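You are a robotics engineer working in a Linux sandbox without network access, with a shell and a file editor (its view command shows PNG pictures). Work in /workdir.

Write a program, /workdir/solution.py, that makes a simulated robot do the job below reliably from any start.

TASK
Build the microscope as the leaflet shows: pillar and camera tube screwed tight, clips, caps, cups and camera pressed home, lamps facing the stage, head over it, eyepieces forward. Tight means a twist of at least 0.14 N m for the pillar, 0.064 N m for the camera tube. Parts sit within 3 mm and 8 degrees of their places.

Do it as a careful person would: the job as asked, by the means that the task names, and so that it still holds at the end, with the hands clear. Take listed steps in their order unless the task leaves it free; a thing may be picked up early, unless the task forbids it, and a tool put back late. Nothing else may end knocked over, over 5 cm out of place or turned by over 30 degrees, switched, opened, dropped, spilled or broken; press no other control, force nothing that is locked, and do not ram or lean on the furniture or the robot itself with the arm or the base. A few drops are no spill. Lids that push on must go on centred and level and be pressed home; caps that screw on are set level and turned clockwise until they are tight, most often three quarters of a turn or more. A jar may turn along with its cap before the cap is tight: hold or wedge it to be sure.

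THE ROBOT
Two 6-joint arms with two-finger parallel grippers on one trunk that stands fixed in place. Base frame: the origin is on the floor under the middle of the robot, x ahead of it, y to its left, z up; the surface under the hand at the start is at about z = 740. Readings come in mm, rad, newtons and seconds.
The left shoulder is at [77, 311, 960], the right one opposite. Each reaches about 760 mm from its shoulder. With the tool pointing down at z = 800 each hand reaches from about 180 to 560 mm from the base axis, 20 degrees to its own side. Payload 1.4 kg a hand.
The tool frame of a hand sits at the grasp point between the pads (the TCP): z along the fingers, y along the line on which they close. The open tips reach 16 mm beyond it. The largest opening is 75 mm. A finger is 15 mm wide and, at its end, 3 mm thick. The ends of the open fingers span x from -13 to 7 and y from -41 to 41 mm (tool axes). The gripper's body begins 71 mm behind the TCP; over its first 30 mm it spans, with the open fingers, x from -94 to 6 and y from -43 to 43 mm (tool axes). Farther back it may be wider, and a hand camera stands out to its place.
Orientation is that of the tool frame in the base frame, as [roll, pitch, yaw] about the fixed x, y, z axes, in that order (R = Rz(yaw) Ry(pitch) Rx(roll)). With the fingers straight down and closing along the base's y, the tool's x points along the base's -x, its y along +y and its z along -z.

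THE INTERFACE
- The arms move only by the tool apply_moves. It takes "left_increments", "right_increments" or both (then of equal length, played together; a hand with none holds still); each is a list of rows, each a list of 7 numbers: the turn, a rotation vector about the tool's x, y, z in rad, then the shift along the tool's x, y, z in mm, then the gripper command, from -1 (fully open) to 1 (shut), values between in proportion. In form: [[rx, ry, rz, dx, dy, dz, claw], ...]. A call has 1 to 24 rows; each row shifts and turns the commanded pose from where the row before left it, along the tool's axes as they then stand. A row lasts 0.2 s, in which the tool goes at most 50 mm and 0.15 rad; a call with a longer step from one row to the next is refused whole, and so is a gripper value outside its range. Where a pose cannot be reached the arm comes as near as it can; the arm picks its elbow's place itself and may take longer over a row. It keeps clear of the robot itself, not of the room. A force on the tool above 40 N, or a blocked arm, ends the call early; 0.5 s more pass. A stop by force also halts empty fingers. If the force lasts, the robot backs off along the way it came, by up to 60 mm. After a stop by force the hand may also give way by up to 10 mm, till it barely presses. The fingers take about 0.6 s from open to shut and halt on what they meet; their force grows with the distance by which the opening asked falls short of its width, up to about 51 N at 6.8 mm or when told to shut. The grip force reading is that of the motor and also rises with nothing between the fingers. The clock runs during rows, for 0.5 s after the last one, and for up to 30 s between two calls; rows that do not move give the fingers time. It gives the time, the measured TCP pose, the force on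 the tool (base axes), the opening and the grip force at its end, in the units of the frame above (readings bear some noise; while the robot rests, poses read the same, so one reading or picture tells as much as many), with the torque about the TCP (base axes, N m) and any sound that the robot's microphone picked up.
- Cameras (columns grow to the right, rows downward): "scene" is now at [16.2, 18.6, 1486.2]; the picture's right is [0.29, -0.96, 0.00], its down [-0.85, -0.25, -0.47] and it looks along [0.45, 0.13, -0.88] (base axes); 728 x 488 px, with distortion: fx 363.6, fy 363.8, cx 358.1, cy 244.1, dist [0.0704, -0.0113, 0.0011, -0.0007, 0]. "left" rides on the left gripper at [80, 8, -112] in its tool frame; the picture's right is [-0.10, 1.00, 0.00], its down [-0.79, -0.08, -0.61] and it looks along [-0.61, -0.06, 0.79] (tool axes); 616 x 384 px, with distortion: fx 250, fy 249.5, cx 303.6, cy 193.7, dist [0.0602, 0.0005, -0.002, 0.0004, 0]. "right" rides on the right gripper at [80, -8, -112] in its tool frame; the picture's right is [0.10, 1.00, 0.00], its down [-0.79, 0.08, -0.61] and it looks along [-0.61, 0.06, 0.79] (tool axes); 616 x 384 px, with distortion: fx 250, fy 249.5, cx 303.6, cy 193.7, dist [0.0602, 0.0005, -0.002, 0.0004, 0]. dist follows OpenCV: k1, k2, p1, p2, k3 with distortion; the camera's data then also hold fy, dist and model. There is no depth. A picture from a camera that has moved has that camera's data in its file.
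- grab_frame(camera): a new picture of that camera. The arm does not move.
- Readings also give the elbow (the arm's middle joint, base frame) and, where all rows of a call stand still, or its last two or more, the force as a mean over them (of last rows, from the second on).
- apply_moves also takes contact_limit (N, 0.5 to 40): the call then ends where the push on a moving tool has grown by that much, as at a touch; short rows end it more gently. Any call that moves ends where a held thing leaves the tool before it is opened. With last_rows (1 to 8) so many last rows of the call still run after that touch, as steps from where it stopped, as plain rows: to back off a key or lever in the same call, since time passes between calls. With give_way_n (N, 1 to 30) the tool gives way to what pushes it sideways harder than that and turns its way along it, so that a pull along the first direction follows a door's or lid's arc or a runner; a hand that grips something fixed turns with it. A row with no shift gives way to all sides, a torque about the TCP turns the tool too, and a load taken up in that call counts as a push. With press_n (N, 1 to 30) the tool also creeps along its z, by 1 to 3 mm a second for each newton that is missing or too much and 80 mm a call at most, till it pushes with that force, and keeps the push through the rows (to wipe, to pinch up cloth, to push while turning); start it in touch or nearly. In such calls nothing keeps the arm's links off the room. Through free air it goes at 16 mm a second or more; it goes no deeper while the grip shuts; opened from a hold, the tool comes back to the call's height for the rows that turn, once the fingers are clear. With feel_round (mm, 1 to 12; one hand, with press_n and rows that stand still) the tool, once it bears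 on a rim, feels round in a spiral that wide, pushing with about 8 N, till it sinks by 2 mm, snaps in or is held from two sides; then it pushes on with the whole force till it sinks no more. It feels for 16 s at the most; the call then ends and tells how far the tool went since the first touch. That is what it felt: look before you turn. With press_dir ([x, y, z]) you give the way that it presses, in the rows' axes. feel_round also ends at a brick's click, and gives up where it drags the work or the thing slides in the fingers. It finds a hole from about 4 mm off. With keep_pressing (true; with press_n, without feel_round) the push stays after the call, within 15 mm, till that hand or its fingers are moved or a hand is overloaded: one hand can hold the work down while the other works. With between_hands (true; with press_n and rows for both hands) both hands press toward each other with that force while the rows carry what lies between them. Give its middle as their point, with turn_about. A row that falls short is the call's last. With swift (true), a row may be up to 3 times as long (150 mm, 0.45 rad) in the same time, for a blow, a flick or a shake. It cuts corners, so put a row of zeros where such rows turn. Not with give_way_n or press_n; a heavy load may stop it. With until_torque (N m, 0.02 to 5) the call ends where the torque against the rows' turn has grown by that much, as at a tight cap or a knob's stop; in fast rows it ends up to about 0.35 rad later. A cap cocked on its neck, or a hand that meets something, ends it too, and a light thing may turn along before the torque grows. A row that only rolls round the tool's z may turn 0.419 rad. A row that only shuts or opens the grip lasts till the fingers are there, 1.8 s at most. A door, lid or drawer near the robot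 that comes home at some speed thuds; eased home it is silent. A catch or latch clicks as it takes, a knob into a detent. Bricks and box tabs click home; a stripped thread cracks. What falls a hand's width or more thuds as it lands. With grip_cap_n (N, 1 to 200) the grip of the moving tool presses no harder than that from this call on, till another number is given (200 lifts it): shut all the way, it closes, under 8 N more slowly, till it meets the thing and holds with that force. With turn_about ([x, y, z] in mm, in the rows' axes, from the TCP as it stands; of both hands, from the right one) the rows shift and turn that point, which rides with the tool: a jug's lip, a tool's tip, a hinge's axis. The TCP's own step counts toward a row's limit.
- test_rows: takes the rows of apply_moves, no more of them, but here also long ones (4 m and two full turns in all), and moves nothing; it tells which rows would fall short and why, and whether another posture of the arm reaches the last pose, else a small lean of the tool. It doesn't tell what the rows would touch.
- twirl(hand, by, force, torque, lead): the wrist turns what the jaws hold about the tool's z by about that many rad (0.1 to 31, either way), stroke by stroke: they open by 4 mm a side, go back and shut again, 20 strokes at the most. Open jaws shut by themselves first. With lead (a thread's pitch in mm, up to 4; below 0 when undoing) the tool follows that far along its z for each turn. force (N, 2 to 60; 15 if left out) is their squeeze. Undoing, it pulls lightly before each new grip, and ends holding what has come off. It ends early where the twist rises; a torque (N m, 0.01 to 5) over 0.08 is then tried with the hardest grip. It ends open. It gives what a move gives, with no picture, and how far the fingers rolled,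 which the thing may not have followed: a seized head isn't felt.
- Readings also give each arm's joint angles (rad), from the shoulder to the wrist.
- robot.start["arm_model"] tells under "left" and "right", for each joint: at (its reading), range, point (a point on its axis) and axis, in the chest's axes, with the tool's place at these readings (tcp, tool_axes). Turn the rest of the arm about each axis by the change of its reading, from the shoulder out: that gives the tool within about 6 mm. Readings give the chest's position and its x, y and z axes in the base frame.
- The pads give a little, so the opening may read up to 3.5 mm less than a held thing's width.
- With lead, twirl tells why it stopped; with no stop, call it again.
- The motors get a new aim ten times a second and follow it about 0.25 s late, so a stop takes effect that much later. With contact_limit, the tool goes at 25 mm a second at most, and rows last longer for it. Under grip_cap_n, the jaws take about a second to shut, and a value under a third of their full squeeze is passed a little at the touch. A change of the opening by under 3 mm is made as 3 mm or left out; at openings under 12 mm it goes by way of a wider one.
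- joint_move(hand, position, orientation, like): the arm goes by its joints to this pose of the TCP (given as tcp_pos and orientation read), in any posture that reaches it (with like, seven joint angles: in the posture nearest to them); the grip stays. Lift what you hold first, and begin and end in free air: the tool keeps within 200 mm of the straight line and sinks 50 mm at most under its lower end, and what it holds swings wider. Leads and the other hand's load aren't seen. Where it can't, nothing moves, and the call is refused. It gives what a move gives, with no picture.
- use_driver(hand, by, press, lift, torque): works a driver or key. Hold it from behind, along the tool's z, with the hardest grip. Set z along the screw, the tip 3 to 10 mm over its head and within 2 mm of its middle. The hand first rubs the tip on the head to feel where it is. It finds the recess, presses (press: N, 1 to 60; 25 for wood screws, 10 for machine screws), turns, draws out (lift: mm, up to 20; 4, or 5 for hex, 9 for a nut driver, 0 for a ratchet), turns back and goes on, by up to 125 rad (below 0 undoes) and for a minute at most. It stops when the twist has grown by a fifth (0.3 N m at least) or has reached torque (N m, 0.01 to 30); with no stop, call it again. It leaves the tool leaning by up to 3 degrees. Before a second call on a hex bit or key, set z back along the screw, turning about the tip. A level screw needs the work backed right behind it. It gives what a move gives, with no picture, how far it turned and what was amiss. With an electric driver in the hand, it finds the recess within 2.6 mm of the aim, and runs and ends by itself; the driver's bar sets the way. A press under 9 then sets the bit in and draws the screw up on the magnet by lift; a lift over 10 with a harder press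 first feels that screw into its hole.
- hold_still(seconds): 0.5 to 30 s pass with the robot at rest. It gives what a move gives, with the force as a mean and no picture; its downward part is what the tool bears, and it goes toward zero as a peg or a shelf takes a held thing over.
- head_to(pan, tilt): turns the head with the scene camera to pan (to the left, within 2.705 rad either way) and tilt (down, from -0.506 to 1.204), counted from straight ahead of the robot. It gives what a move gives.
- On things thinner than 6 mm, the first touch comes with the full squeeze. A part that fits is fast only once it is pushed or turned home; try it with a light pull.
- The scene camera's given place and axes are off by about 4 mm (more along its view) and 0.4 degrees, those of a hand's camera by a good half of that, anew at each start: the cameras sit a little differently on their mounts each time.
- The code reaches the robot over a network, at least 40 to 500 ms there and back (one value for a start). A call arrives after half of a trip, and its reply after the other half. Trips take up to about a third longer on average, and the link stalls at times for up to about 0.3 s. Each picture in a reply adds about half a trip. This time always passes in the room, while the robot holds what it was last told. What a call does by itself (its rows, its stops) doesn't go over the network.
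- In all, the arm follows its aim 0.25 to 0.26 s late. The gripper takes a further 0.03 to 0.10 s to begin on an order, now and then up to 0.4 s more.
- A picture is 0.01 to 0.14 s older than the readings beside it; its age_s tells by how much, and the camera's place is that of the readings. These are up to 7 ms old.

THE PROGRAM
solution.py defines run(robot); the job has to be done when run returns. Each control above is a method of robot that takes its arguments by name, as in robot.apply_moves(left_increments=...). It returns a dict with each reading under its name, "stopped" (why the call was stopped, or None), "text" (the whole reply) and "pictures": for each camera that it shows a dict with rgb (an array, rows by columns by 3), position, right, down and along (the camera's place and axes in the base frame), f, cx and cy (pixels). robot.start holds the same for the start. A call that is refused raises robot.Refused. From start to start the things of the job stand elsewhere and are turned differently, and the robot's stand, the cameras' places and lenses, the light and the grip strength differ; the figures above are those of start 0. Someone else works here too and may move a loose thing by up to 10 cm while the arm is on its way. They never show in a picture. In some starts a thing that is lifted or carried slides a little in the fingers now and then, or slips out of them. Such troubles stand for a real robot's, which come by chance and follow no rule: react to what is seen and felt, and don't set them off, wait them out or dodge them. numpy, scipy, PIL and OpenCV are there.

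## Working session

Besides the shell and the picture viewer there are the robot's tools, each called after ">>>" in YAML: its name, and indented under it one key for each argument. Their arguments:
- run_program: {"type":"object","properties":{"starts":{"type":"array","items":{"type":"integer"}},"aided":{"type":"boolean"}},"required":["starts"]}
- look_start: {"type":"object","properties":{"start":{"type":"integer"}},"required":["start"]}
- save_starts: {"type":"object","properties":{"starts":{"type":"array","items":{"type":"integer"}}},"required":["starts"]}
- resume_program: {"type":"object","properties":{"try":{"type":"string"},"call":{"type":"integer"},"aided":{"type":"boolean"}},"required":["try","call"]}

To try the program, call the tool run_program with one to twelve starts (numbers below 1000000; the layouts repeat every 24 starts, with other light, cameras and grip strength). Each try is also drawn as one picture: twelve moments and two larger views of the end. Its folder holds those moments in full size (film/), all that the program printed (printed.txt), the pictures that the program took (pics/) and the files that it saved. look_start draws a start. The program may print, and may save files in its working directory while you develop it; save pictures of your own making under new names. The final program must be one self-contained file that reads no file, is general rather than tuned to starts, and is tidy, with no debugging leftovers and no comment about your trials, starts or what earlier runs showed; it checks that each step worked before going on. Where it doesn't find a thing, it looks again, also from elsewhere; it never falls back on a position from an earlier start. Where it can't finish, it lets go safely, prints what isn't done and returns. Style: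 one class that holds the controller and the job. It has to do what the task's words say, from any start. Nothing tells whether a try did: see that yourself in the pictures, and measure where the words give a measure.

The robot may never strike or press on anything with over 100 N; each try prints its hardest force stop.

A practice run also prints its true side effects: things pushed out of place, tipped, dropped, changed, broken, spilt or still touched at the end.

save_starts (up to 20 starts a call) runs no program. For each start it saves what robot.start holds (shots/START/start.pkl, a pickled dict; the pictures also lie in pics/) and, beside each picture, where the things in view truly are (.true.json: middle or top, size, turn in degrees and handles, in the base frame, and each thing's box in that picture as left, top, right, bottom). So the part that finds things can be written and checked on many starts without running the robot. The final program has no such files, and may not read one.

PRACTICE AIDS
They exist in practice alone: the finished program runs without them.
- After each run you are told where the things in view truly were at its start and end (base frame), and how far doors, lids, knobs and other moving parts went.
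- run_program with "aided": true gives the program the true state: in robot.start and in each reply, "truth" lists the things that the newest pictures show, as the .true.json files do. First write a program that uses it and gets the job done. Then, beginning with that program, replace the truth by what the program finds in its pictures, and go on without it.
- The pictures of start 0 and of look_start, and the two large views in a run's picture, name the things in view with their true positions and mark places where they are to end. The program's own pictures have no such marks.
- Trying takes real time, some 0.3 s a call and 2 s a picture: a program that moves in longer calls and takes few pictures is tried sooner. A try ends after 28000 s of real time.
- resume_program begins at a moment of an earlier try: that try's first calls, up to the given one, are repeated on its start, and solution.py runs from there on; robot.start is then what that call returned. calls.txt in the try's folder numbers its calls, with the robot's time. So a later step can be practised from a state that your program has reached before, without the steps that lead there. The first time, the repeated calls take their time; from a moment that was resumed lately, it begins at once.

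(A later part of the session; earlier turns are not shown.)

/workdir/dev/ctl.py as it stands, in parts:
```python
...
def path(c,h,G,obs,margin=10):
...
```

>>> run_program:
  starts: [236,237,238,239,240,241,242,243,244,245]

```text
start 236: the program ran to its end; ended at 2947 s after 1551 calls; force stops 0; side effects: none; picture: runs/050_start236/film.png
truly, at the start (base frame, mm): microscope base middle [459.0, -3.0, 760.0], turned -74.0 degrees; blue filter middle [314.0, 387.0, 755.0], turned -90.0 degrees; stage plate middle [314.0, 307.0, 756.0], turned -90.0 degrees; spot lamp middle [267.0, 13.0, 748.0], turned 53.0 degrees; spot lamp middle [674.0, 292.0, 748.0], turned -65.0 degrees; spacer sleeve middle [490.0, 398.0, 775.0], turned 161.0 degrees; focus arm middle [581.0, 216.0, 763.0], turned 34.0 degrees; microscope head middle [567.0, -228.0, 806.0], turned -104.0 degrees; eyepiece middle [235.0, -51.0, 763.0], turned 13.0 degrees; eyepiece middle [263.0, -215.0, 763.0], turned 176.0 degrees; stage clip middle [344.0, 170.0, 750.0], turned 44.0 degrees; stage clip middle [429.0, 335.0, 745.0], turned 101.0 degrees; pillar middle [510.0, -311.0, 824.0], turned -89.0 degrees; pillar cap middle [364.0, -189.0, 748.0], turned 127.0 degrees; camera tube middle [269.0, -154.0, 755.0], turned 102.0 degrees; microscope camera middle [307.0, -365.0, 758.0], turned -114.0 degrees
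truly, at the end (base frame, mm): microscope base middle [459.0, -3.0, 760.0], turned -74.0 degrees; stage plate middle [431.0, -11.0, 761.0], turned 151.0 degrees; spot lamp middle [456.0, 49.0, 787.0], turned -22.0 degrees; spacer sleeve middle [532.0, 18.0, 805.0], turned 61.0 degrees; focus arm middle [475.0, 2.0, 862.0], turned -74.0 degrees; microscope head middle [412.0, -15.0, 884.0], turned -73.0 degrees; eyepiece middle [381.0, -54.0, 940.0], turned -1.0 degrees; eyepiece middle [365.0, 0.0, 940.0], turned 17.0 degrees; stage clip middle [460.0, -26.0, 765.0], turned -73.0 degrees; stage clip middle [447.0, 16.0, 765.0], turned -73.0 degrees; pillar middle [531.0, 18.0, 849.0], turned -96.0 degrees; pillar cap middle [531.0, 18.0, 929.0], turned 164.0 degrees; camera tube middle [437.0, -8.0, 937.0], turned 69.0 degrees; microscope camera middle [437.0, -8.0, 969.0], turned 107.0 degrees; eye cup middle [368.0, -58.0, 963.0], turned 180.0 degrees; eye cup middle [352.0, -4.0, 963.0], turned -72.0 degrees
Setback with the arm: the arm has been moved.
The microscope is built.

start 237: the program ran to its end; ended at 3019 s after 1568 calls; force stops 0; side effects: none; picture: runs/050_start237/film.png
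truly, at the start (base frame, mm): microscope base middle [504.0, 46.0, 760.0], turned -96.0 degrees; blue filter middle [291.0, 459.0, 755.0], turned -84.0 degrees; stage plate middle [299.0, 379.0, 756.0], turned -84.0 degrees; spot lamp middle [378.0, 322.0, 751.0], turned -171.0 degrees; spot lamp middle [290.0, 325.0, 753.0], turned 75.0 degrees; spacer sleeve middle [658.0, 482.0, 775.0], turned -92.0 degrees; focus arm middle [556.0, 262.0, 763.0], turned 141.0 degrees; microscope head middle [458.0, -188.0, 811.0], turned -104.0 degrees; eyepiece middle [317.0, -21.0, 763.0], turned 104.0 degrees; eyepiece middle [583.0, -419.0, 763.0], turned -137.0 degrees; stage clip middle [254.0, 251.0, 750.0], turned -55.0 degrees; stage clip middle [440.0, 242.0, 745.0], turned -22.0 degrees; pillar middle [452.0, -290.0, 824.0], turned -104.0 degrees; pillar cap middle [411.0, -410.0, 748.0], turned -95.0 degrees; camera tube middle [273.0, -219.0, 755.0], turned -30.0 degrees; microscope camera middle [254.0, -100.0, 758.0], turned -58.0 degrees
truly, at the end (base frame, mm): microscope base middle [505.0, 46.0, 760.0], turned -96.0 degrees; stage plate middle [475.0, 49.0, 761.0], turned 150.0 degrees; spot lamp middle [521.0, 95.0, 787.0], turned -43.0 degrees; spot lamp middle [511.0, -5.0, 787.0], turned -150.0 degrees; spacer sleeve middle [579.0, 38.0, 805.0], turned -133.0 degrees; focus arm middle [521.0, 45.0, 862.0], turned -97.0 degrees; microscope head middle [456.0, 52.0, 884.0], turned -95.0 degrees; eyepiece middle [417.0, 83.0, 941.0], turned 84.0 degrees; eyepiece middle [413.0, 27.0, 940.0], turned -28.0 degrees; stage clip middle [496.0, 25.0, 765.0], turned -97.0 degrees; stage clip middle [501.0, 68.0, 765.0], turned -93.0 degrees; pillar middle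 [579.0, 38.0, 849.0], turned -110.0 degrees; pillar cap middle [579.0, 38.0, 929.0], turned 115.0 degrees; camera tube middle [482.0, 49.0, 937.0], turned -100.0 degrees; microscope camera middle [482.0, 49.0, 969.0], turned 85.0 degrees; eye cup middle [400.0, 28.0, 963.0], turned -153.0 degrees
Setback with the cap: the pillar is not seen where it was.
The microscope is built.

start 238: the program ran to its end; ended at 3024 s after 1613 calls; force stops 0; side effects: none; picture: runs/050_start238/film.png
truly, at the start (base frame, mm): microscope base middle [477.0, 65.0, 760.0], turned -88.0 degrees; blue filter middle [350.0, 439.0, 755.0], turned -89.0 degrees; stage plate middle [352.0, 359.0, 756.0], turned -89.0 degrees; spot lamp middle [487.0, 299.0, 748.0], turned -179.0 degrees; spot lamp middle [507.0, 204.0, 748.0], turned -74.0 degrees; spacer sleeve middle [635.0, 264.0, 775.0], turned 115.0 degrees; focus arm middle [581.0, 481.0, 763.0], turned 100.0 degrees; microscope head middle [725.0, -264.0, 802.0], turned 47.0 degrees; eyepiece middle [314.0, 11.0, 763.0], turned -57.0 degrees; eyepiece middle [317.0, -165.0, 763.0], turned 79.0 degrees; stage clip middle [336.0, 504.0, 745.0], turned -2.0 degrees; stage clip middle [669.0, 379.0, 745.0], turned 178.0 degrees; pillar middle [576.0, -249.0, 824.0], turned -85.0 degrees; pillar cap middle [446.0, -187.0, 748.0], turned -19.0 degrees; camera tube middle [471.0, 185.0, 755.0], turned -3.0 degrees; microscope camera middle [340.0, -64.0, 758.0], turned -8.0 degrees
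truly, at the end (base frame, mm): microscope base middle [477.0, 65.0, 760.0], turned -88.0 degrees; stage plate middle [447.0, 64.0, 761.0], turned -65.0 degrees; spot lamp middle [487.0, 116.0, 787.0], turned -36.0 degrees; spot lamp middle [490.0, 15.0, 787.0], turned -141.0 degrees; spacer sleeve middle [552.0, 67.0, 805.0], turned 111.0 degrees; focus arm middle [494.0, 66.0, 862.0], turned -88.0 degrees; microscope head middle [429.0, 65.0, 884.0], turned -91.0 degrees; eyepiece middle [388.0, 93.0, 941.0], turned -70.0 degrees; eyepiece middle [387.0, 38.0, 941.0], turned 60.0 degrees; stage clip middle [470.0, 87.0, 765.0], turned -87.0 degrees; stage clip middle [472.0, 43.0, 765.0], turned -89.0 degrees; pillar middle [552.0, 68.0, 849.0], turned -55.0 degrees; pillar cap middle [552.0, 68.0, 929.0], turned 29.0 degrees; camera tube middle [455.0, 65.0, 937.0], turned 98.0 degrees; microscope camera middle [454.0, 65.0, 969.0], turned -1.0 degrees; eye cup middle [374.0, 38.0, 963.0], turned 150.0 degrees
The microscope is built.

start 239: the program ran to its end; ended at 3119 s after 1732 calls; force stops 0; side effects: none; picture: runs/050_start239/film.png
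truly, at the start (base frame, mm): microscope base middle [486.0, 189.0, 760.0], turned -86.0 degrees; blue filter middle [437.0, 600.0, 755.0], turned -91.0 degrees; stage plate middle [435.0, 520.0, 756.0], turned -91.0 degrees; spot lamp middle [301.0, 168.0, 748.0], turned 73.0 degrees; spot lamp middle [585.0, 317.0, 748.0], turned 134.0 degrees; spacer sleeve middle [645.0, 628.0, 775.0], turned -88.0 degrees; focus arm middle [625.0, 478.0, 763.0], turned 86.0 degrees; microscope head middle [394.0, -50.0, 802.0], turned -7.0 degrees; eyepiece middle [432.0, 51.0, 763.0], turned 67.0 degrees; eyepiece middle [277.0, -57.0, 763.0], turned -30.0 degrees; stage clip middle [384.0, 395.0, 750.0], turned 178.0 degrees; stage clip middle [291.0, 10.0, 745.0], turned -101.0 degrees; pillar middle [588.0, -128.0, 824.0], turned -114.0 degrees; pillar cap middle [351.0, -151.0, 748.0], turned -2.0 degrees; camera tube middle [415.0, -165.0, 755.0], turned -128.0 degrees; microscope camera middle [456.0, -276.0, 758.0], turned -13.0 degrees
truly, at the end (base frame, mm): microscope base middle [486.0, 189.0, 760.0], turned -86.0 degrees; stage plate middle [457.0, 186.0, 761.0], turned -177.0 degrees; spot lamp middle [494.0, 240.0, 787.0], turned -34.0 degrees; spot lamp middle [501.0, 138.0, 787.0], turned -137.0 degrees; spacer sleeve middle [561.0, 193.0, 805.0], turned -122.0 degrees; focus arm middle [503.0, 190.0, 862.0], turned -87.0 degrees; microscope head middle [438.0, 185.0, 884.0], turned -85.0 degrees; eyepiece middle [399.0, 154.0, 940.0], turned 4.0 degrees; eyepiece middle [395.0, 210.0, 941.0], turned -51.0 degrees; stage clip middle [479.0, 209.0, 765.0], turned -83.0 degrees; stage clip middle [481.0, 166.0, 765.0], turned -86.0 degrees; pillar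 middle [561.0, 193.0, 849.0], turned -37.0 degrees; pillar cap middle [561.0, 193.0, 929.0], turned 10.0 degrees; camera tube middle [464.0, 187.0, 937.0], turned -68.0 degrees; microscope camera middle [463.0, 187.0, 969.0], turned -86.0 degrees; eye cup middle [386.0, 153.0, 963.0], turned -2.0 degrees
Setback with the filter: the filter is not in the grip.
Setback with the lamp: the left arm stopped: out of reach.
Setback with the tube: the right arm stopped: out of reach.
The microscope is built.

start 240: the program ran to its end; ended at 2924 s after 1520 calls; force stops 0; side effects: none; picture: runs/050_start240/film.png
truly, at the start (base frame, mm): microscope base middle [455.0, 130.0, 760.0], turned -91.0 degrees; blue filter middle [314.0, 537.0, 755.0], turned -90.0 degrees; stage plate middle [314.0, 457.0, 756.0], turned -90.0 degrees; spot lamp middle [461.0, 597.0, 748.0], turned 132.0 degrees; spot lamp middle [235.0, 143.0, 748.0], turned -15.0 degrees; spacer sleeve middle [605.0, 297.0, 775.0], turned -25.0 degrees; focus arm middle [490.0, 437.0, 763.0], turned -2.0 degrees; microscope head middle [485.0, -49.0, 809.0], turned 69.0 degrees; eyepiece middle [302.0, 34.0, 763.0], turned 71.0 degrees; eyepiece middle [384.0, -10.0, 763.0], turned -113.0 degrees; stage clip middle [406.0, 409.0, 745.0], turned 124.0 degrees; stage clip middle [227.0, 595.0, 745.0], turned 94.0 degrees; pillar middle [528.0, -152.0, 824.0], turned -92.0 degrees; pillar cap middle [332.0, -241.0, 748.0], turned 20.0 degrees; camera tube middle [487.0, -306.0, 755.0], turned -148.0 degrees; microscope camera middle [364.0, -180.0, 758.0], turned 8.0 degrees
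truly, at the end (base frame, mm): microscope base middle [456.0, 130.0, 760.0], turned -91.0 degrees; stage plate middle [425.0, 131.0, 761.0], turned -95.0 degrees; spot lamp middle [466.0, 79.0, 787.0], turned -141.0 degrees; spot lamp middle [468.0, 181.0, 787.0], turned -38.0 degrees; spacer sleeve middle [531.0, 129.0, 805.0], turned -48.0 degrees; focus arm middle [472.0, 131.0, 862.0], turned -92.0 degrees; microscope head middle [406.0, 132.0, 884.0], turned -90.0 degrees; eyepiece middle [365.0, 160.0, 940.0], turned 130.0 degrees; eyepiece middle [366.0, 104.0, 941.0], turned -112.0 degrees; stage clip middle [450.0, 153.0, 765.0], turned -92.0 degrees; pillar middle [531.0, 129.0, 849.0], turned -95.0 degrees; pillar cap middle [530.0, 129.0, 929.0], turned 40.0 degrees; camera tube middle [432.0, 132.0, 937.0], turned -70.0 degrees; microscope camera middle [432.0, 132.0, 969.0], turned 90.0 degrees; eye cup middle [352.0, 160.0, 963.0], turned -160.0 degrees; eye cup middle [352.0, 104.0, 963.0], turned 132.0 degrees
Setback with the filter: the arm has been moved.
Setback with the tube: the tube does not get tight.
The microscope is built.

start 241: the program ran to its end; ended at 2745 s after 1397 calls; force stops 0; side effects: none; picture: runs/050_start241/film.png
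truly, at the start (base frame, mm): microscope base middle [477.0, 32.0, 760.0], turned -86.0 degrees; blue filter middle [314.0, 437.0, 755.0], turned -90.0 degrees; stage plate middle [314.0, 357.0, 756.0], turned -90.0 degrees; spot lamp middle [406.0, 303.0, 749.0], turned -136.0 degrees; spot lamp middle [218.0, 173.0, 748.0], turned -2.0 degrees; spacer sleeve middle [581.0, 160.0, 775.0], turned 168.0 degrees; focus arm middle [528.0, 301.0, 763.0], turned -126.0 degrees; microscope head middle [500.0, -168.0, 811.0], turned -90.0 degrees; eyepiece middle [292.0, -184.0, 763.0], turned 124.0 degrees; eyepiece middle [290.0, 53.0, 763.0], turned -174.0 degrees; stage clip middle [501.0, 416.0, 745.0], turned -33.0 degrees; stage clip middle [365.0, 263.0, 750.0], turned -153.0 degrees; pillar middle [519.0, -268.0, 824.0], turned -90.0 degrees; pillar cap middle [379.0, -165.0, 748.0], turned -174.0 degrees; camera tube middle [307.0, -98.0, 755.0], turned 133.0 degrees; microscope camera middle [370.0, -222.0, 758.0], turned 128.0 degrees
truly, at the end (base frame, mm): microscope base middle [478.0, 32.0, 760.0], turned -86.0 degrees; stage plate middle [448.0, 29.0, 761.0], turned 151.0 degrees; spot lamp middle [493.0, -18.0, 787.0], turned -136.0 degrees; spot lamp middle [485.0, 83.0, 787.0], turned -34.0 degrees; spacer sleeve middle [553.0, 38.0, 805.0], turned 180.0 degrees; focus arm middle [494.0, 34.0, 862.0], turned -87.0 degrees; microscope head middle [429.0, 31.0, 884.0], turned -86.0 degrees; eyepiece middle [390.0, 0.0, 941.0], turned 126.0 degrees; eyepiece middle [386.0, 56.0, 940.0], turned -140.0 degrees; stage clip middle [473.0, 10.0, 765.0], turned -86.0 degrees; stage clip middle [470.0, 54.0, 765.0], turned -86.0 degrees; pillar middle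 [552.0, 38.0, 849.0], turned -91.0 degrees; pillar cap middle [552.0, 38.0, 929.0], turned -127.0 degrees; camera tube middle [455.0, 32.0, 937.0], turned -92.0 degrees; microscope camera middle [455.0, 33.0, 969.0], turned -176.0 degrees; eye cup middle [373.0, 55.0, 963.0], turned -82.0 degrees
Setback with the filter: the left arm stopped: stopped in row 7 (left hand): the held thing left the tool; the commanded pose is now the measured one.
Setback with the cup: something is in the way at the cup.
The microscope is built.

start 242: the program ran to its end; ended at 3295 s after 1733 calls; force stops 0; side effects: none; picture: runs/050_start242/film.png
truly, at the start (base frame, mm): microscope base middle [466.0, -17.0, 760.0], turned -88.0 degrees; blue filter middle [320.0, 414.0, 755.0], turned -90.0 degrees; stage plate middle [321.0, 334.0, 756.0], turned -90.0 degrees; spot lamp middle [223.0, -128.0, 748.0], turned -19.0 degrees; spot lamp middle [309.0, -157.0, 748.0], turned 99.0 degrees; spacer sleeve middle [517.0, 431.0, 775.0], turned 87.0 degrees; focus arm middle [532.0, 207.0, 763.0], turned -79.0 degrees; microscope head middle [490.0, -205.0, 811.0], turned -90.0 degrees; eyepiece middle [604.0, -189.0, 763.0], turned -4.0 degrees; eyepiece middle [293.0, -393.0, 763.0], turned 63.0 degrees; stage clip middle [456.0, 127.0, 745.0], turned 54.0 degrees; stage clip middle [301.0, -40.0, 745.0], turned 16.0 degrees; pillar middle [509.0, -305.0, 824.0], turned -90.0 degrees; pillar cap middle [404.0, -330.0, 748.0], turned -79.0 degrees; camera tube middle [295.0, 98.0, 755.0], turned -19.0 degrees; microscope camera middle [483.0, -410.0, 758.0], turned 177.0 degrees
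truly, at the end (base frame, mm): microscope base middle [466.0, -17.0, 760.0], turned -88.0 degrees; stage plate middle [437.0, -17.0, 761.0], turned 153.0 degrees; spot lamp middle [476.0, 34.0, 787.0], turned -36.0 degrees; spot lamp middle [480.0, -67.0, 787.0], turned -140.0 degrees; spacer sleeve middle [541.0, -14.0, 805.0], turned 30.0 degrees; focus arm middle [483.0, -15.0, 862.0], turned -89.0 degrees; microscope head middle [417.0, -17.0, 884.0], turned -88.0 degrees; eyepiece middle [377.0, -46.0, 941.0], turned 59.0 degrees; eyepiece middle [375.0, 10.0, 940.0], turned -176.0 degrees; stage clip middle [459.0, 5.0, 765.0], turned -89.0 degrees; pillar middle [541.0, -14.0, 849.0], turned -95.0 degrees; pillar cap middle [541.0, -14.0, 929.0], turned 10.0 degrees; camera tube middle [443.0, -16.0, 937.0], turned -80.0 degrees; microscope camera middle [443.0, -16.0, 969.0], turned -177.0 degrees; eye cup middle [364.0, -47.0, 963.0], turned -62.0 degrees; eye cup middle [362.0, 9.0, 963.0], turned -164.0 degrees
Setback with the clip: something is in the way of the clip.
The microscope is built.

start 243: the program ran to its end; ended at 2963 s after 1551 calls; force stops 0; side effects: none; picture: runs/050_start243/film.png
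truly, at the start (base frame, mm): microscope base middle [447.0, 42.0, 760.0], turned -95.0 degrees; blue filter middle [244.0, 420.0, 755.0], turned -90.0 degrees; stage plate middle [244.0, 340.0, 756.0], turned -90.0 degrees; spot lamp middle [390.0, 436.0, 748.0], turned -122.0 degrees; spot lamp middle [360.0, 532.0, 748.0], turned 126.0 degrees; spacer sleeve middle [401.0, 189.0, 775.0], turned -53.0 degrees; focus arm middle [563.0, 384.0, 763.0], turned 86.0 degrees; microscope head middle [496.0, -118.0, 807.0], turned -94.0 degrees; eyepiece middle [286.0, 103.0, 763.0], turned 55.0 degrees; eyepiece middle [338.0, -98.0, 763.0], turned -156.0 degrees; stage clip middle [301.0, 441.0, 750.0], turned 96.0 degrees; stage clip middle [209.0, 43.0, 745.0], turned 143.0 degrees; pillar middle [459.0, -255.0, 824.0], turned -90.0 degrees; pillar cap middle [334.0, -265.0, 748.0], turned 80.0 degrees; camera tube middle [268.0, -235.0, 755.0], turned -104.0 degrees; microscope camera middle [293.0, -328.0, 758.0], turned 115.0 degrees
truly, at the end (base frame, mm): microscope base middle [448.0, 42.0, 760.0], turned -95.0 degrees; stage plate middle [418.0, 45.0, 761.0], turned 63.0 degrees; spot lamp middle [454.0, -9.0, 787.0], turned -149.0 degrees; spot lamp middle [464.0, 92.0, 787.0], turned -43.0 degrees; spacer sleeve middle [522.0, 35.0, 805.0], turned 4.0 degrees; focus arm middle [464.0, 42.0, 862.0], turned -96.0 degrees; microscope head middle [398.0, 48.0, 884.0], turned -95.0 degrees; eyepiece middle [359.0, 79.0, 940.0], turned -123.0 degrees; eyepiece middle [355.0, 23.0, 940.0], turned -163.0 degrees; stage clip middle [443.0, 65.0, 765.0], turned -94.0 degrees; stage clip middle [439.0, 21.0, 765.0], turned -95.0 degrees; pillar middle [522.0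, 36.0, 849.0], turned -28.0 degrees; pillar cap middle [522.0, 36.0, 929.0], turned 105.0 degrees; camera tube middle [424.0, 45.0, 937.0], turned -107.0 degrees; microscope camera middle [423.0, 46.0, 969.0], turned -93.0 degrees; eye cup middle [346.0, 80.0, 963.0], turned -32.0 degrees
Setback with the plate: the plate has been moved.
Setback with the arm: the left arm stopped: stopped in row 5 (left hand): the held thing left the tool; the commanded pose is now the measured one.
Setback with the cup: the cup has been moved.
The microscope is built.

start 244: the program ran to its end; ended at 3697 s after 2172 calls; force stops 0; side effects: none; picture: runs/050_start244/film.png
truly, at the start (base frame, mm): microscope base middle [657.0, 16.0, 760.0], turned -176.0 degrees; blue filter middle [398.0, 396.0, 755.0], turned -84.0 degrees; stage plate middle [407.0, 317.0, 756.0], turned -84.0 degrees; spot lamp middle [500.0, 449.0, 749.0], turned -65.0 degrees; spot lamp middle [512.0, 384.0, 748.0], turned 21.0 degrees; spacer sleeve middle [571.0, 209.0, 775.0], turned 117.0 degrees; focus arm middle [593.0, 331.0, 763.0], turned -87.0 degrees; microscope head middle [450.0, -294.0, 802.0], turned -122.0 degrees; eyepiece middle [336.0, 31.0, 763.0], turned -178.0 degrees; eyepiece middle [529.0, -53.0, 763.0], turned 104.0 degrees; stage clip middle [347.0, 263.0, 749.0], turned -129.0 degrees; stage clip middle [459.0, 225.0, 750.0], turned 74.0 degrees; pillar middle [643.0, -321.0, 824.0], turned -90.0 degrees; pillar cap middle [457.0, -400.0, 748.0], turned 24.0 degrees; camera tube middle [404.0, 30.0, 755.0], turned 106.0 degrees; microscope camera middle [504.0, 8.0, 758.0], turned -5.0 degrees
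truly, at the end (base frame, mm): microscope base middle [657.0, 16.0, 760.0], turned -176.0 degrees; stage plate middle [655.0, 46.0, 761.0], turned 151.0 degrees; spot lamp middle [607.0, 1.0, 787.0], turned 133.0 degrees; spacer sleeve middle [663.0, -59.0, 805.0], turned 44.0 degrees; focus arm middle [659.0, -1.0, 862.0], turned -176.0 degrees; microscope head middle [654.0, 64.0, 884.0], turned -176.0 degrees; eyepiece middle [679.0, 107.0, 941.0], turned -95.0 degrees; eyepiece middle [623.0, 103.0, 941.0], turned 140.0 degrees; stage clip middle [678.0, 23.0, 765.0], turned -172.0 degrees; stage clip middle [635.0, 20.0, 765.0], turned -176.0 degrees; pillar middle [663.0, -59.0, 849.0], turned -31.0 degrees; pillar cap middle [663.0, -59.0, 929.0], turned 33.0 degrees; camera tube middle [655.0, 38.0, 937.0], turned -169.0 degrees; microscope camera middle [655.0, 39.0, 969.0], turned 101.0 degrees; eye cup middle [678.0, 120.0, 963.0], turned 3.0 degrees; eye cup middle [622.0, 117.0, 963.0], turned -76.0 degrees
Setback with the plate: the plate does not sit in its place.
Setback with the lamp: something is in the way at the lamp.
Setback with the tube: the left arm stopped: stopped in row 7 (left hand): the held thing left the tool; the commanded pose is now the measured one.
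Setback with the lamp: no hand can turn the lamp.
Setback with the lamp: no hand can turn the lamp.
The microscope is built.

start 245: the program ran to its end; ended at 3030 s after 1694 calls; force stops 0; side effects: none; picture: runs/050_start245/film.png
truly, at the start (base frame, mm): microscope base middle [593.0, 158.0, 760.0], turned -98.0 degrees; blue filter middle [415.0, 572.0, 755.0], turned -89.0 degrees; stage plate middle [416.0, 492.0, 756.0], turned -89.0 degrees; spot lamp middle [314.0, 307.0, 748.0], turned -37.0 degrees; spot lamp middle [331.0, 560.0, 752.0], turned -109.0 degrees; spacer sleeve middle [529.0, 535.0, 775.0], turned -31.0 degrees; focus arm middle [632.0, 386.0, 763.0], turned -157.0 degrees; microscope head middle [776.0, -157.0, 802.0], turned -112.0 degrees; eyepiece middle [455.0, -35.0, 763.0], turned 68.0 degrees; eyepiece middle [371.0, 213.0, 763.0], turned -146.0 degrees; stage clip middle [323.0, 425.0, 745.0], turned 118.0 degrees; stage clip middle [598.0, 529.0, 745.0], turned 52.0 degrees; pillar middle [639.0, -172.0, 824.0], turned -78.0 degrees; pillar cap middle [386.0, -204.0, 748.0], turned -63.0 degrees; camera tube middle [370.0, -142.0, 755.0], turned 7.0 degrees; microscope camera middle [544.0, -303.0, 758.0], turned 98.0 degrees
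truly, at the end (base frame, mm): microscope base middle [594.0, 158.0, 760.0], turned -98.0 degrees; stage plate middle [564.0, 163.0, 761.0], turned -110.0 degrees; spot lamp middle [612.0, 207.0, 787.0], turned -46.0 degrees; spot lamp middle [598.0, 107.0, 787.0], turned -151.0 degrees; spacer sleeve middle [668.0, 148.0, 805.0], turned -52.0 degrees; focus arm middle [610.0, 156.0, 862.0], turned -98.0 degrees; microscope head middle [545.0, 165.0, 884.0], turned -98.0 degrees; eyepiece middle [501.0, 144.0, 940.0], turned 121.0 degrees; eyepiece middle [509.0, 199.0, 941.0], turned -168.0 degrees; stage clip middle [591.0, 181.0, 765.0], turned -99.0 degrees; stage clip middle [584.0, 137.0, 765.0], turned -97.0 degrees; pillar middle [668.0, 148.0, 849.0], turned -94.0 degrees; pillar cap middle [668.0, 148.0, 929.0], turned -23.0 degrees; camera tube middle [571.0, 161.0, 937.0], turned -105.0 degrees; microscope camera middle [571.0, 161.0, 969.0], turned -100.0 degrees; eye cup middle [496.0, 201.0, 963.0], turned -126.0 degrees
The microscope is built.
```

```bash
cd /workdir; ls -d runs/050_* ; grep -il "thud\|crack" runs/050_*/calls.txt; cmp solution.py dev/final.py && echo same; wc -l solution.py; for d in runs/050_*; do echo "== $d"; cat $d/printed.txt | head -30; done
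```

```text
runs/050_start236
runs/050_start237
runs/050_start238
runs/050_start239
runs/050_start240
runs/050_start241
runs/050_start242
runs/050_start243
runs/050_start244
runs/050_start245
same
3255 solution.py
== runs/050_start236
Setback with the arm: the arm has been moved.
The microscope is built.
== runs/050_start237
Setback with the cap: the pillar is not seen where it was.
The microscope is built.
== runs/050_start238
The microscope is built.
== runs/050_start239
Setback with the filter: the filter is not in the grip.
Setback with the lamp: the left arm stopped: out of reach.
Setback with the tube: the right arm stopped: out of reach.
The microscope is built.
== runs/050_start240
Setback with the filter: the arm has been moved.
Setback with the tube: the tube does not get tight.
The microscope is built.
== runs/050_start241
Setback with the filter: the left arm stopped: stopped in row 7 (left hand): the held thing left the tool; the commanded pose is now the measured one.
Setback with the cup: something is in the way at the cup.
The microscope is built.
== runs/050_start242
Setback with the clip: something is in the way of the clip.
The microscope is built.
== runs/050_start243
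Setback with the plate: the plate has been moved.
Setback with the arm: the left arm stopped: stopped in row 5 (left hand): the held thing left the tool; the commanded pose is now the measured one.
Setback with the cup: the cup has been moved.
The microscope is built.
== runs/050_start244
Setback with the plate: the plate does not sit in its place.
Setback with the lamp: something is in the way at the lamp.
Setback with the tube: the left arm stopped: stopped in row 7 (left hand): the held thing left the tool; the commanded pose is now the measured one.
Setback with the lamp: no hand can turn the lamp.
Setback with the lamp: no hand can turn the lamp.
The microscope is built.
== runs/050_start245
The microscope is built.
```

View /workdir/runs/050_start244/film.png

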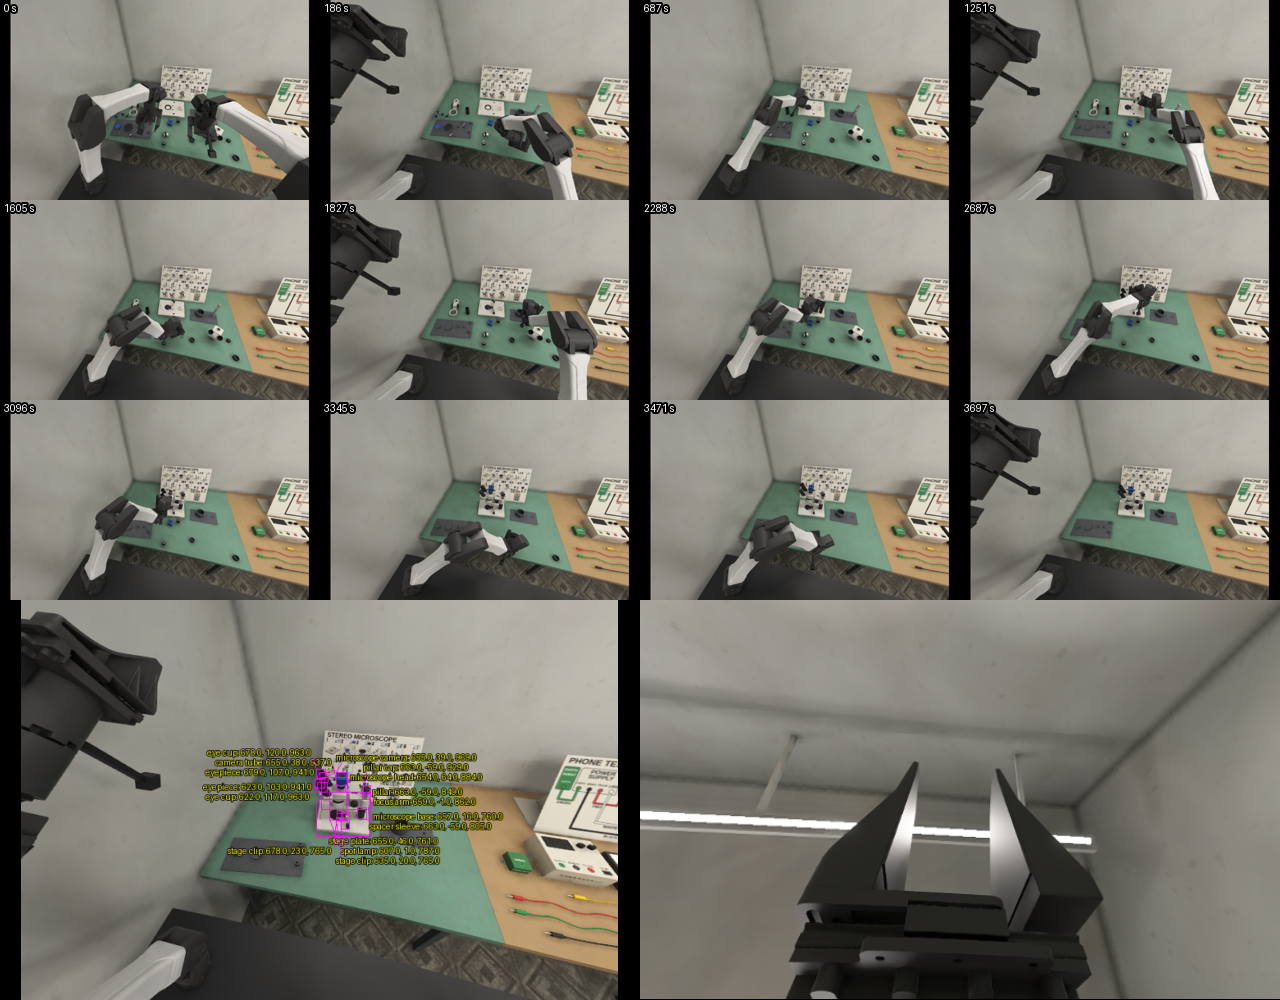

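```bash
cd /workdir; ls runs/050_start244 | head -20; ls runs/050_start244/pics | tail -12; ls runs/050_start244/pics | wc -l; tail -15 runs/050_start244/calls.txt | cut -c1-220; grep -ril "thud" runs/04*/calls.txt runs/03*/calls.txt 2>/dev/null | head -3; grep -n "no hand can turn" -B45 -A25 solution.py | cut -c1-150 | head -150
```

```text
calls.txt
film
film.png
pics
printed.txt
solution.py
970_left.json
970_left.png
977_scene.json
977_scene.png
978_right.json
978_right.png
980_right.json
980_right.png
993_right.json
993_right.png
997_right.json
997_right.png
858
2158 3664.3 s grab_frame
2159 3668.8 s apply_moves
2160 3668.8 s grab_frame
2161 3671.2 s apply_moves
2162 3671.3 s grab_frame
2163 3677.3 s apply_moves
2164 3679.1 s apply_moves
2165 3684.6 s apply_moves
2166 3685.4 s apply_moves
2167 3686.2 s joint_move
2168 3686.3 s grab_frame
2169 3689.3 s apply_moves
2170 3689.4 s grab_frame
2171 3696.0 s apply_moves
2172 3697.0 s apply_moves
2909-                belief.failed.append(leg.goal @ leg.grip)
2910-                self.put_aside(part)
2911-            elif stop.seated:
2912-                break
2913-            else:
2914-                self.set_down(part, goal)
2915-        else:
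2916-            raise Trouble(f"the {part.kind} cannot be taken the right way")
2917-        yaw, self.snapped = rotvec(inverse(self.home(seat)) @ goal)[2], False
2918-        try:
2919-            yaw = self.enter(part, seat, yaw)
2920-        except Trouble:
2921-            if not self.snapped:
2922-                raise
2923-        self.finish(part, seat, yaw)
2924-
2925-    def finish(self, part, seat, yaw):
2926-        """Takes a held part that has entered its seat as far in as it goes, and leaves it there. A clip stays loose for now."""
2927-        hand, height, pressed = part.holder, 1.5 * (seat.fit == "press"), seat.fit == "press" and part.kind != "clip"
2928-        with contextlib.suppress(Trouble):
2929-            self.park(OTHER[hand])
2930-            if pressed:
2931-                self.press(seat, lambda forces: self.push(part, seat, forces))
2932-            elif seat.fit:
2933-                height = height or SCREWS[part.kind].turns * SCREWS[part.kind].lead
2934-                self.push(part, seat, [4, 4, 2, 0])
2935-            elif not seat.drop:
2936-                height = self.lower(part, seat, yaw)
2937-        if part.seat is None and self.in_mouth(part, seat):
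2938-            raise Trouble(f"the {part.kind} jams on its way in")
2939-        if pressed and not self.snapped:
2940-            if not self.is_in(part, seat, [hand]):
2941-                raise Trouble(f"the {part.kind} has slid off its seat")
2942-            self.push(part, seat, [2, 0])
2943-        self.seat_down(part, seat, 0 if seat.fast or (seat.fit is None and height < 2.5) else height)
2944-        self.let_go(hand, 7)
2945-        seat.fast, part.sure = seat.fit == "press" and self.snapped, False
2946-        self.confirm(part, seat, hand)
2947-
2948-    # ------------------------------------------------------------ turning parts in their seats
2949-
2950-    def take_to_turn(self, part, turns, squeeze=None):
2951-        """Grips a seated part for turning it and its bearer by these angles. Gives the leg and the share of them that it can do."""
2952-        found = best_stroke(self.belief, part, np.array(turns))
2953-        if found is None:
2954:            raise Trouble(f"no hand can turn the {part.kind}")
2955-        self.grasp(part, found[0], squeeze)
2956-        return found
2957-
2958-    @staticmethod
2959-    def arc(tool, pivot, yaw):
2960-        shares = np.linspace(0, 1, math.ceil(abs(yaw) / 0.125) + 2)
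2961-        return [turned(tool, share * yaw * pivot[:3, 2], pivot[:3, 3]) for share in shares]
2962-
2963-    def dragged(self, hand, bearer, stroke):
2964-        """Sees by how much a part that swivels has turned along with a stroke."""
2965-        pose = bearer.pose
2966-        self.unsettle(bearer, 3)
2967-        self.shoot(hand)
2968-        self.retrace(bearer, np.linspace(0, stroke, int(abs(stroke) / (9 * DEG)) + 2)[1:])
2969-        self.look(hand, bearer)
2970-        return abs(rotvec(inverse(pose) @ bearer.pose)[2])
2971-
2972-    def screw(self, part, seat):
2973-        """Turns a part clockwise, stroke by stroke, till the pads slip on it or its bearer turns along with it,
2974-        at a twist well above the one asked for. If the pads slip sooner, they squeeze harder."""
2975-        belief, thread, firm = self.belief, SCREWS[part.kind], 0
2976-
2977-        def squeeze():
2978-            return thread.hardest if part.turns > thread.turns + 0.5 else thread.squeeze
2979-
```

```bash
cd /workdir; grep -n "The microscope is built" -B60 -A8 solution.py | cut -c1-150
```

```text
3190-        for _ in range(8):
3191-            self.tried = seat.flaw = None
3192-            try:
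3193-                return self.fill(seat)
3194-            except self.setbacks as setback:
3195-                seat.flaw = str(setback)
3196-                if seat.flaw not in told:
3197-                    print(f"Setback with the {seat.kind}: {seat.flaw}.")
3198-                told.add(seat.flaw)
3199-                self.belief.failed.append(NOWHERE if self.tried is None else self.tried)
3200-            self.clear()
3201-        return seat.flaw
3202-
3203-    def inspect(self):
3204-        """Sees from above and from both sides how the parts that swivel have come to stand."""
3205-        belief = self.belief
3206-        for hand in SIDE:
3207-            self.park(OTHER[hand])
3208-            for kind in ("head", "lamp"):
3209-                part = max(belief.of(kind), key=lambda part: SIDE[hand] * belief.pose(part)[1, 3])
3210-                self.unsettle(part, 2)
3211-                if self.vantage(hand, apply(belief.pose(part), part.shape.middle), 200, (40, 80)) is not None:
3212-                    self.look(hand)
3213-                    if kind == "lamp" and self.bearing(part):
3214-                        self.fit(part)
3215-
3216-    def square_up(self):
3217-        """Turns back what the later steps have turned."""
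3218-        for _ in range(3):
3219-            with contextlib.suppress(*self.setbacks):
3220-                self.inspect()
3221-            seats = [part.seat for part in self.belief.of("head", "lamp") if not self.square(part, 0, 1.1)]
3222-            if None not in [self.achieve(seat) for seat in seats]:
3223-                break
3224-        for lamp in self.belief.of("lamp"):
3225-            lamp.seat.flaw = None if self.square(lamp, 0, 2) else lamp.seat.flaw
3226-
3227-    def build(self):
3228-        """Does the leaflet's steps in their order."""
3229-        self.survey()
3230-        for step in self.steps:
3231-            for i, seat in enumerate(step):
3232-                bearers = [thing for thing in self.belief.of(seat.on) if thing.seat or seat.on == "base"]
3233-                seat.parent = bearers[i % len(bearers)]
3234-                self.achieve(seat)
3235-                if seat.part is None:
3236-                    return
3237-            if step[0].kind == "tube":
3238-                self.achieve(seat.parent.seat)
3239-        self.square_up()
3240-
3241-    def work(self):
3242-        """Builds the microscope, clears the hands and tells what is not done."""
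3243-        with contextlib.suppress(*self.setbacks):
3244-            self.build()
3245-        self.clear()
3246-        undone = [seat for step in self.steps for seat in step if seat.flaw]
3247-        for seat in undone:
3248-            print(f"Not done: the {seat.kind} on the {seat.on}: {seat.flaw}.")
3249-        if not undone:
3250:            print("The microscope is built.")
3251-
3252-
3253-def run(robot):
3254-    cv2.setNumThreads(1)
3255-    Builder(robot).work()
```

```bash
cd /workdir; ls runs/050_start244/pics/*.png | sed 's#.*/##' | sort -n | tail -14; python3 - <<'E'
import glob,os,cv2,numpy as np
fs=sorted(glob.glob('runs/050_start244/pics/*.png'),key=lambda f:int(os.path.basename(f).split('_')[0]))
fs=[f for f in fs if 'scene' not in f][-6:]
ims=[]
for f in fs:
    im=cv2.imread(f); im=cv2.resize(im,(770,480))
    cv2.putText(im,os.path.basename(f),(5,20),0,0.6,(0,255,255),2); ims.append(im)
cv2.imwrite('/tmp/last244.png',np.vstack([np.hstack(ims[i:i+2]) for i in (0,2,4)]))
E
grep -n "def square(" -A14 solution.py
```

```text
2167_right.png
2172_scene.png
2173_left.png
2175_left.png
2186_left.png
2192_scene.png
2193_left.png
2195_left.png
2207_left.png
2211_left.png
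2213_left.png
2215_left.png
2221_right.png
2223_right.png
105:def square(axes):
106-    u, _, v = np.linalg.svd(axes)
107-    return u @ v
108-
109-
110-def wrap(a):
111-    return (a + math.pi) % (2 * math.pi) - math.pi
112-
113-
114-# ---------------------------------------------------------------- shapes made of turned and flat-sided pieces
115-
116-MAT, WHITE, BLACK, METAL, BLUE, TRAY, CREAM, HAND, NOTHING = range(9)
117-COLOURS = np.array([[100, 148, 122], [210, 212, 206], [48, 49, 50], [160, 165, 162], [45, 92, 175],
118-                    [88, 90, 100], [215, 220, 180], [52, 55, 54], [130, 140, 135]], float)
119-
--
3014:    def square(self, part, goal, leeway):
3015-        """Whether a seated part has the goal's yaw, within so many times what is allowed."""
3016-        return (np.abs(self.askew(part, goal)) < leeway * np.array([ASKEW[part.kind], ASKEW["arm"]]) + 0.15 * abs(goal)).all()
3017-
3018-    def swivel(self, part, goal=0.0):
3019-        """Turns a seated part till it has the goal's yaw. The head takes the arm that bears it along to its place."""
3020-        for count in range(8):
3021-            if self.square(part, goal, max(1, 0.75 + 0.2 * count)):
3022-                return
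3023-            turns = self.askew(part, goal)
3024-            leg, share = self.take_to_turn(part, turns)
3025-            self.steer(part, leg.hand, self.askew(part, goal) if share == 1 else share * turns)
3026-            self.let_go(leg.hand, leg.spare)
3027-            self.confirm(part, part.seat, leg.hand)
3028-        raise Trouble(f"the {part.kind} does not face the right way")
```

View /tmp/last244.png

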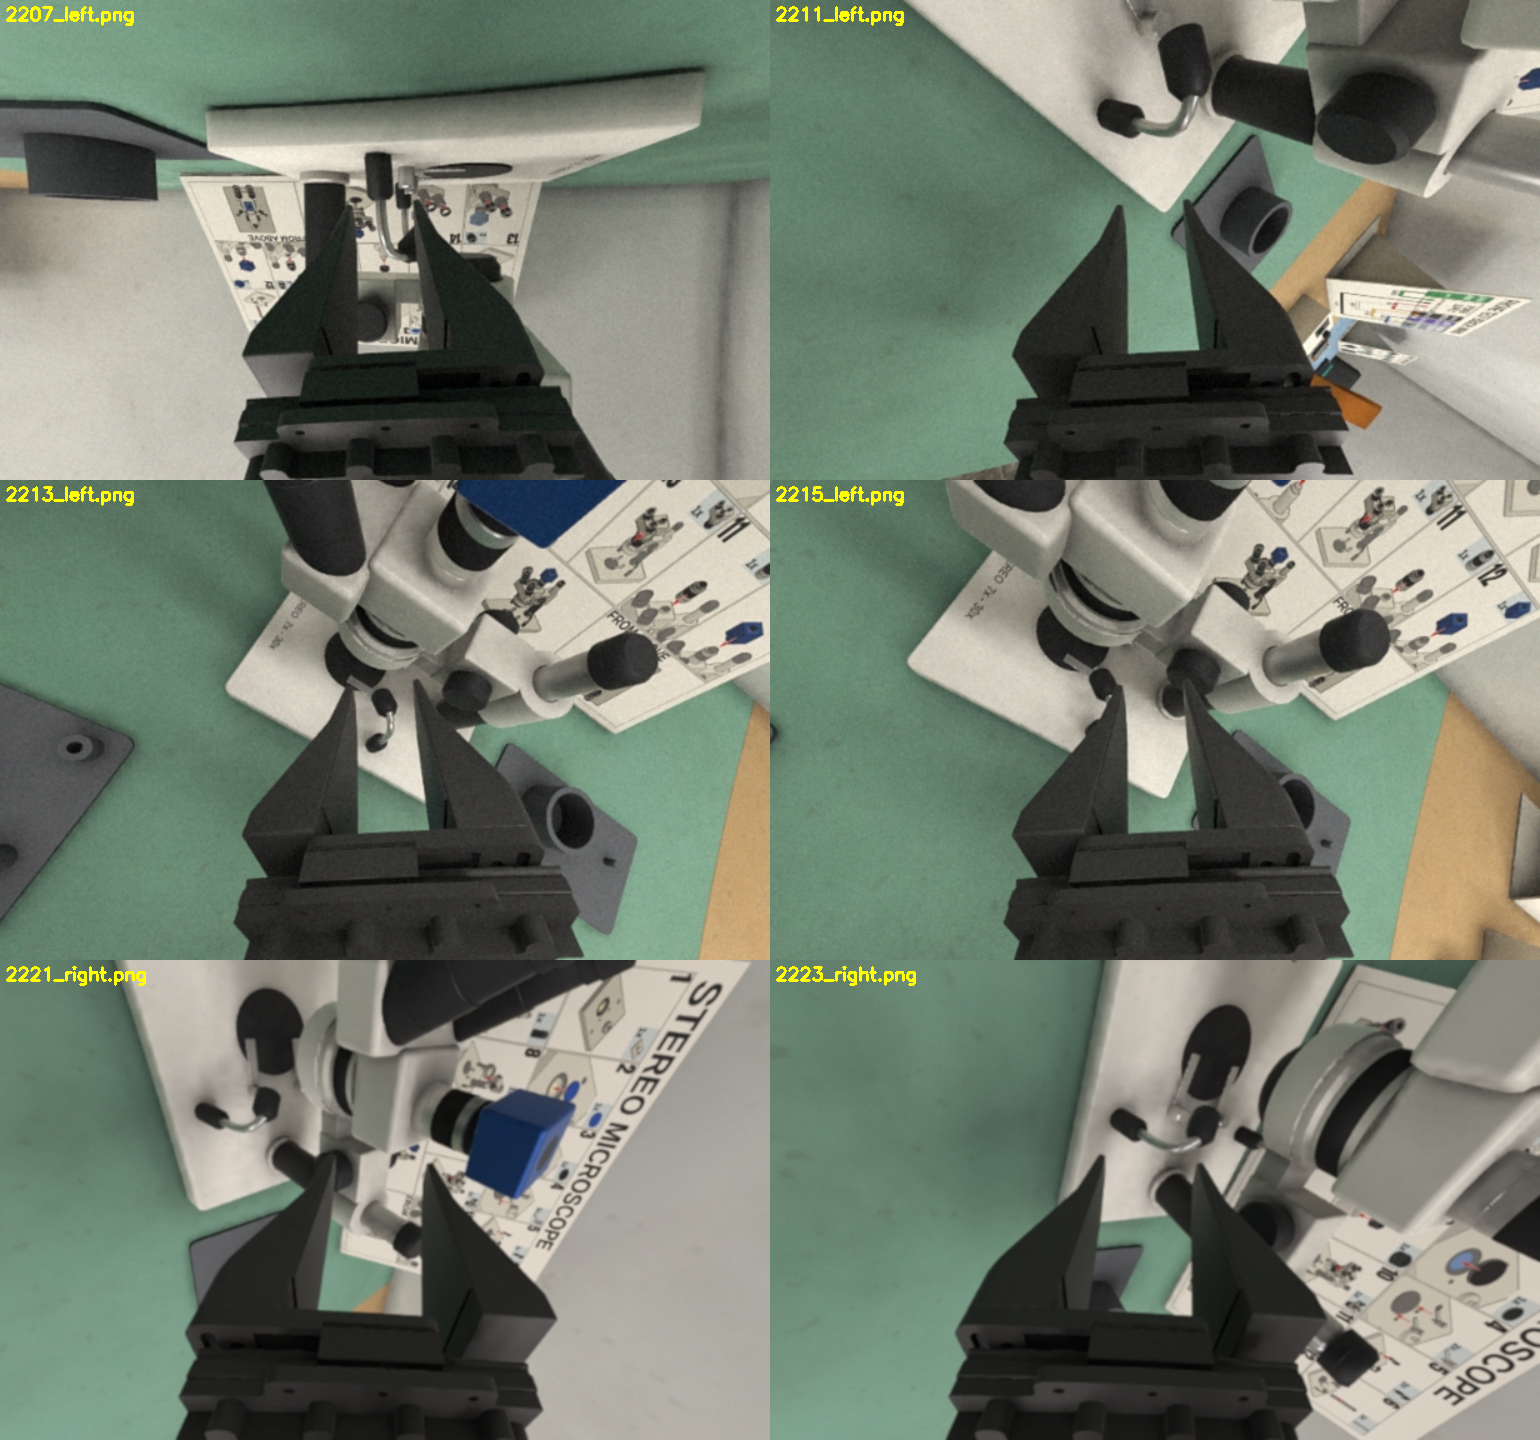

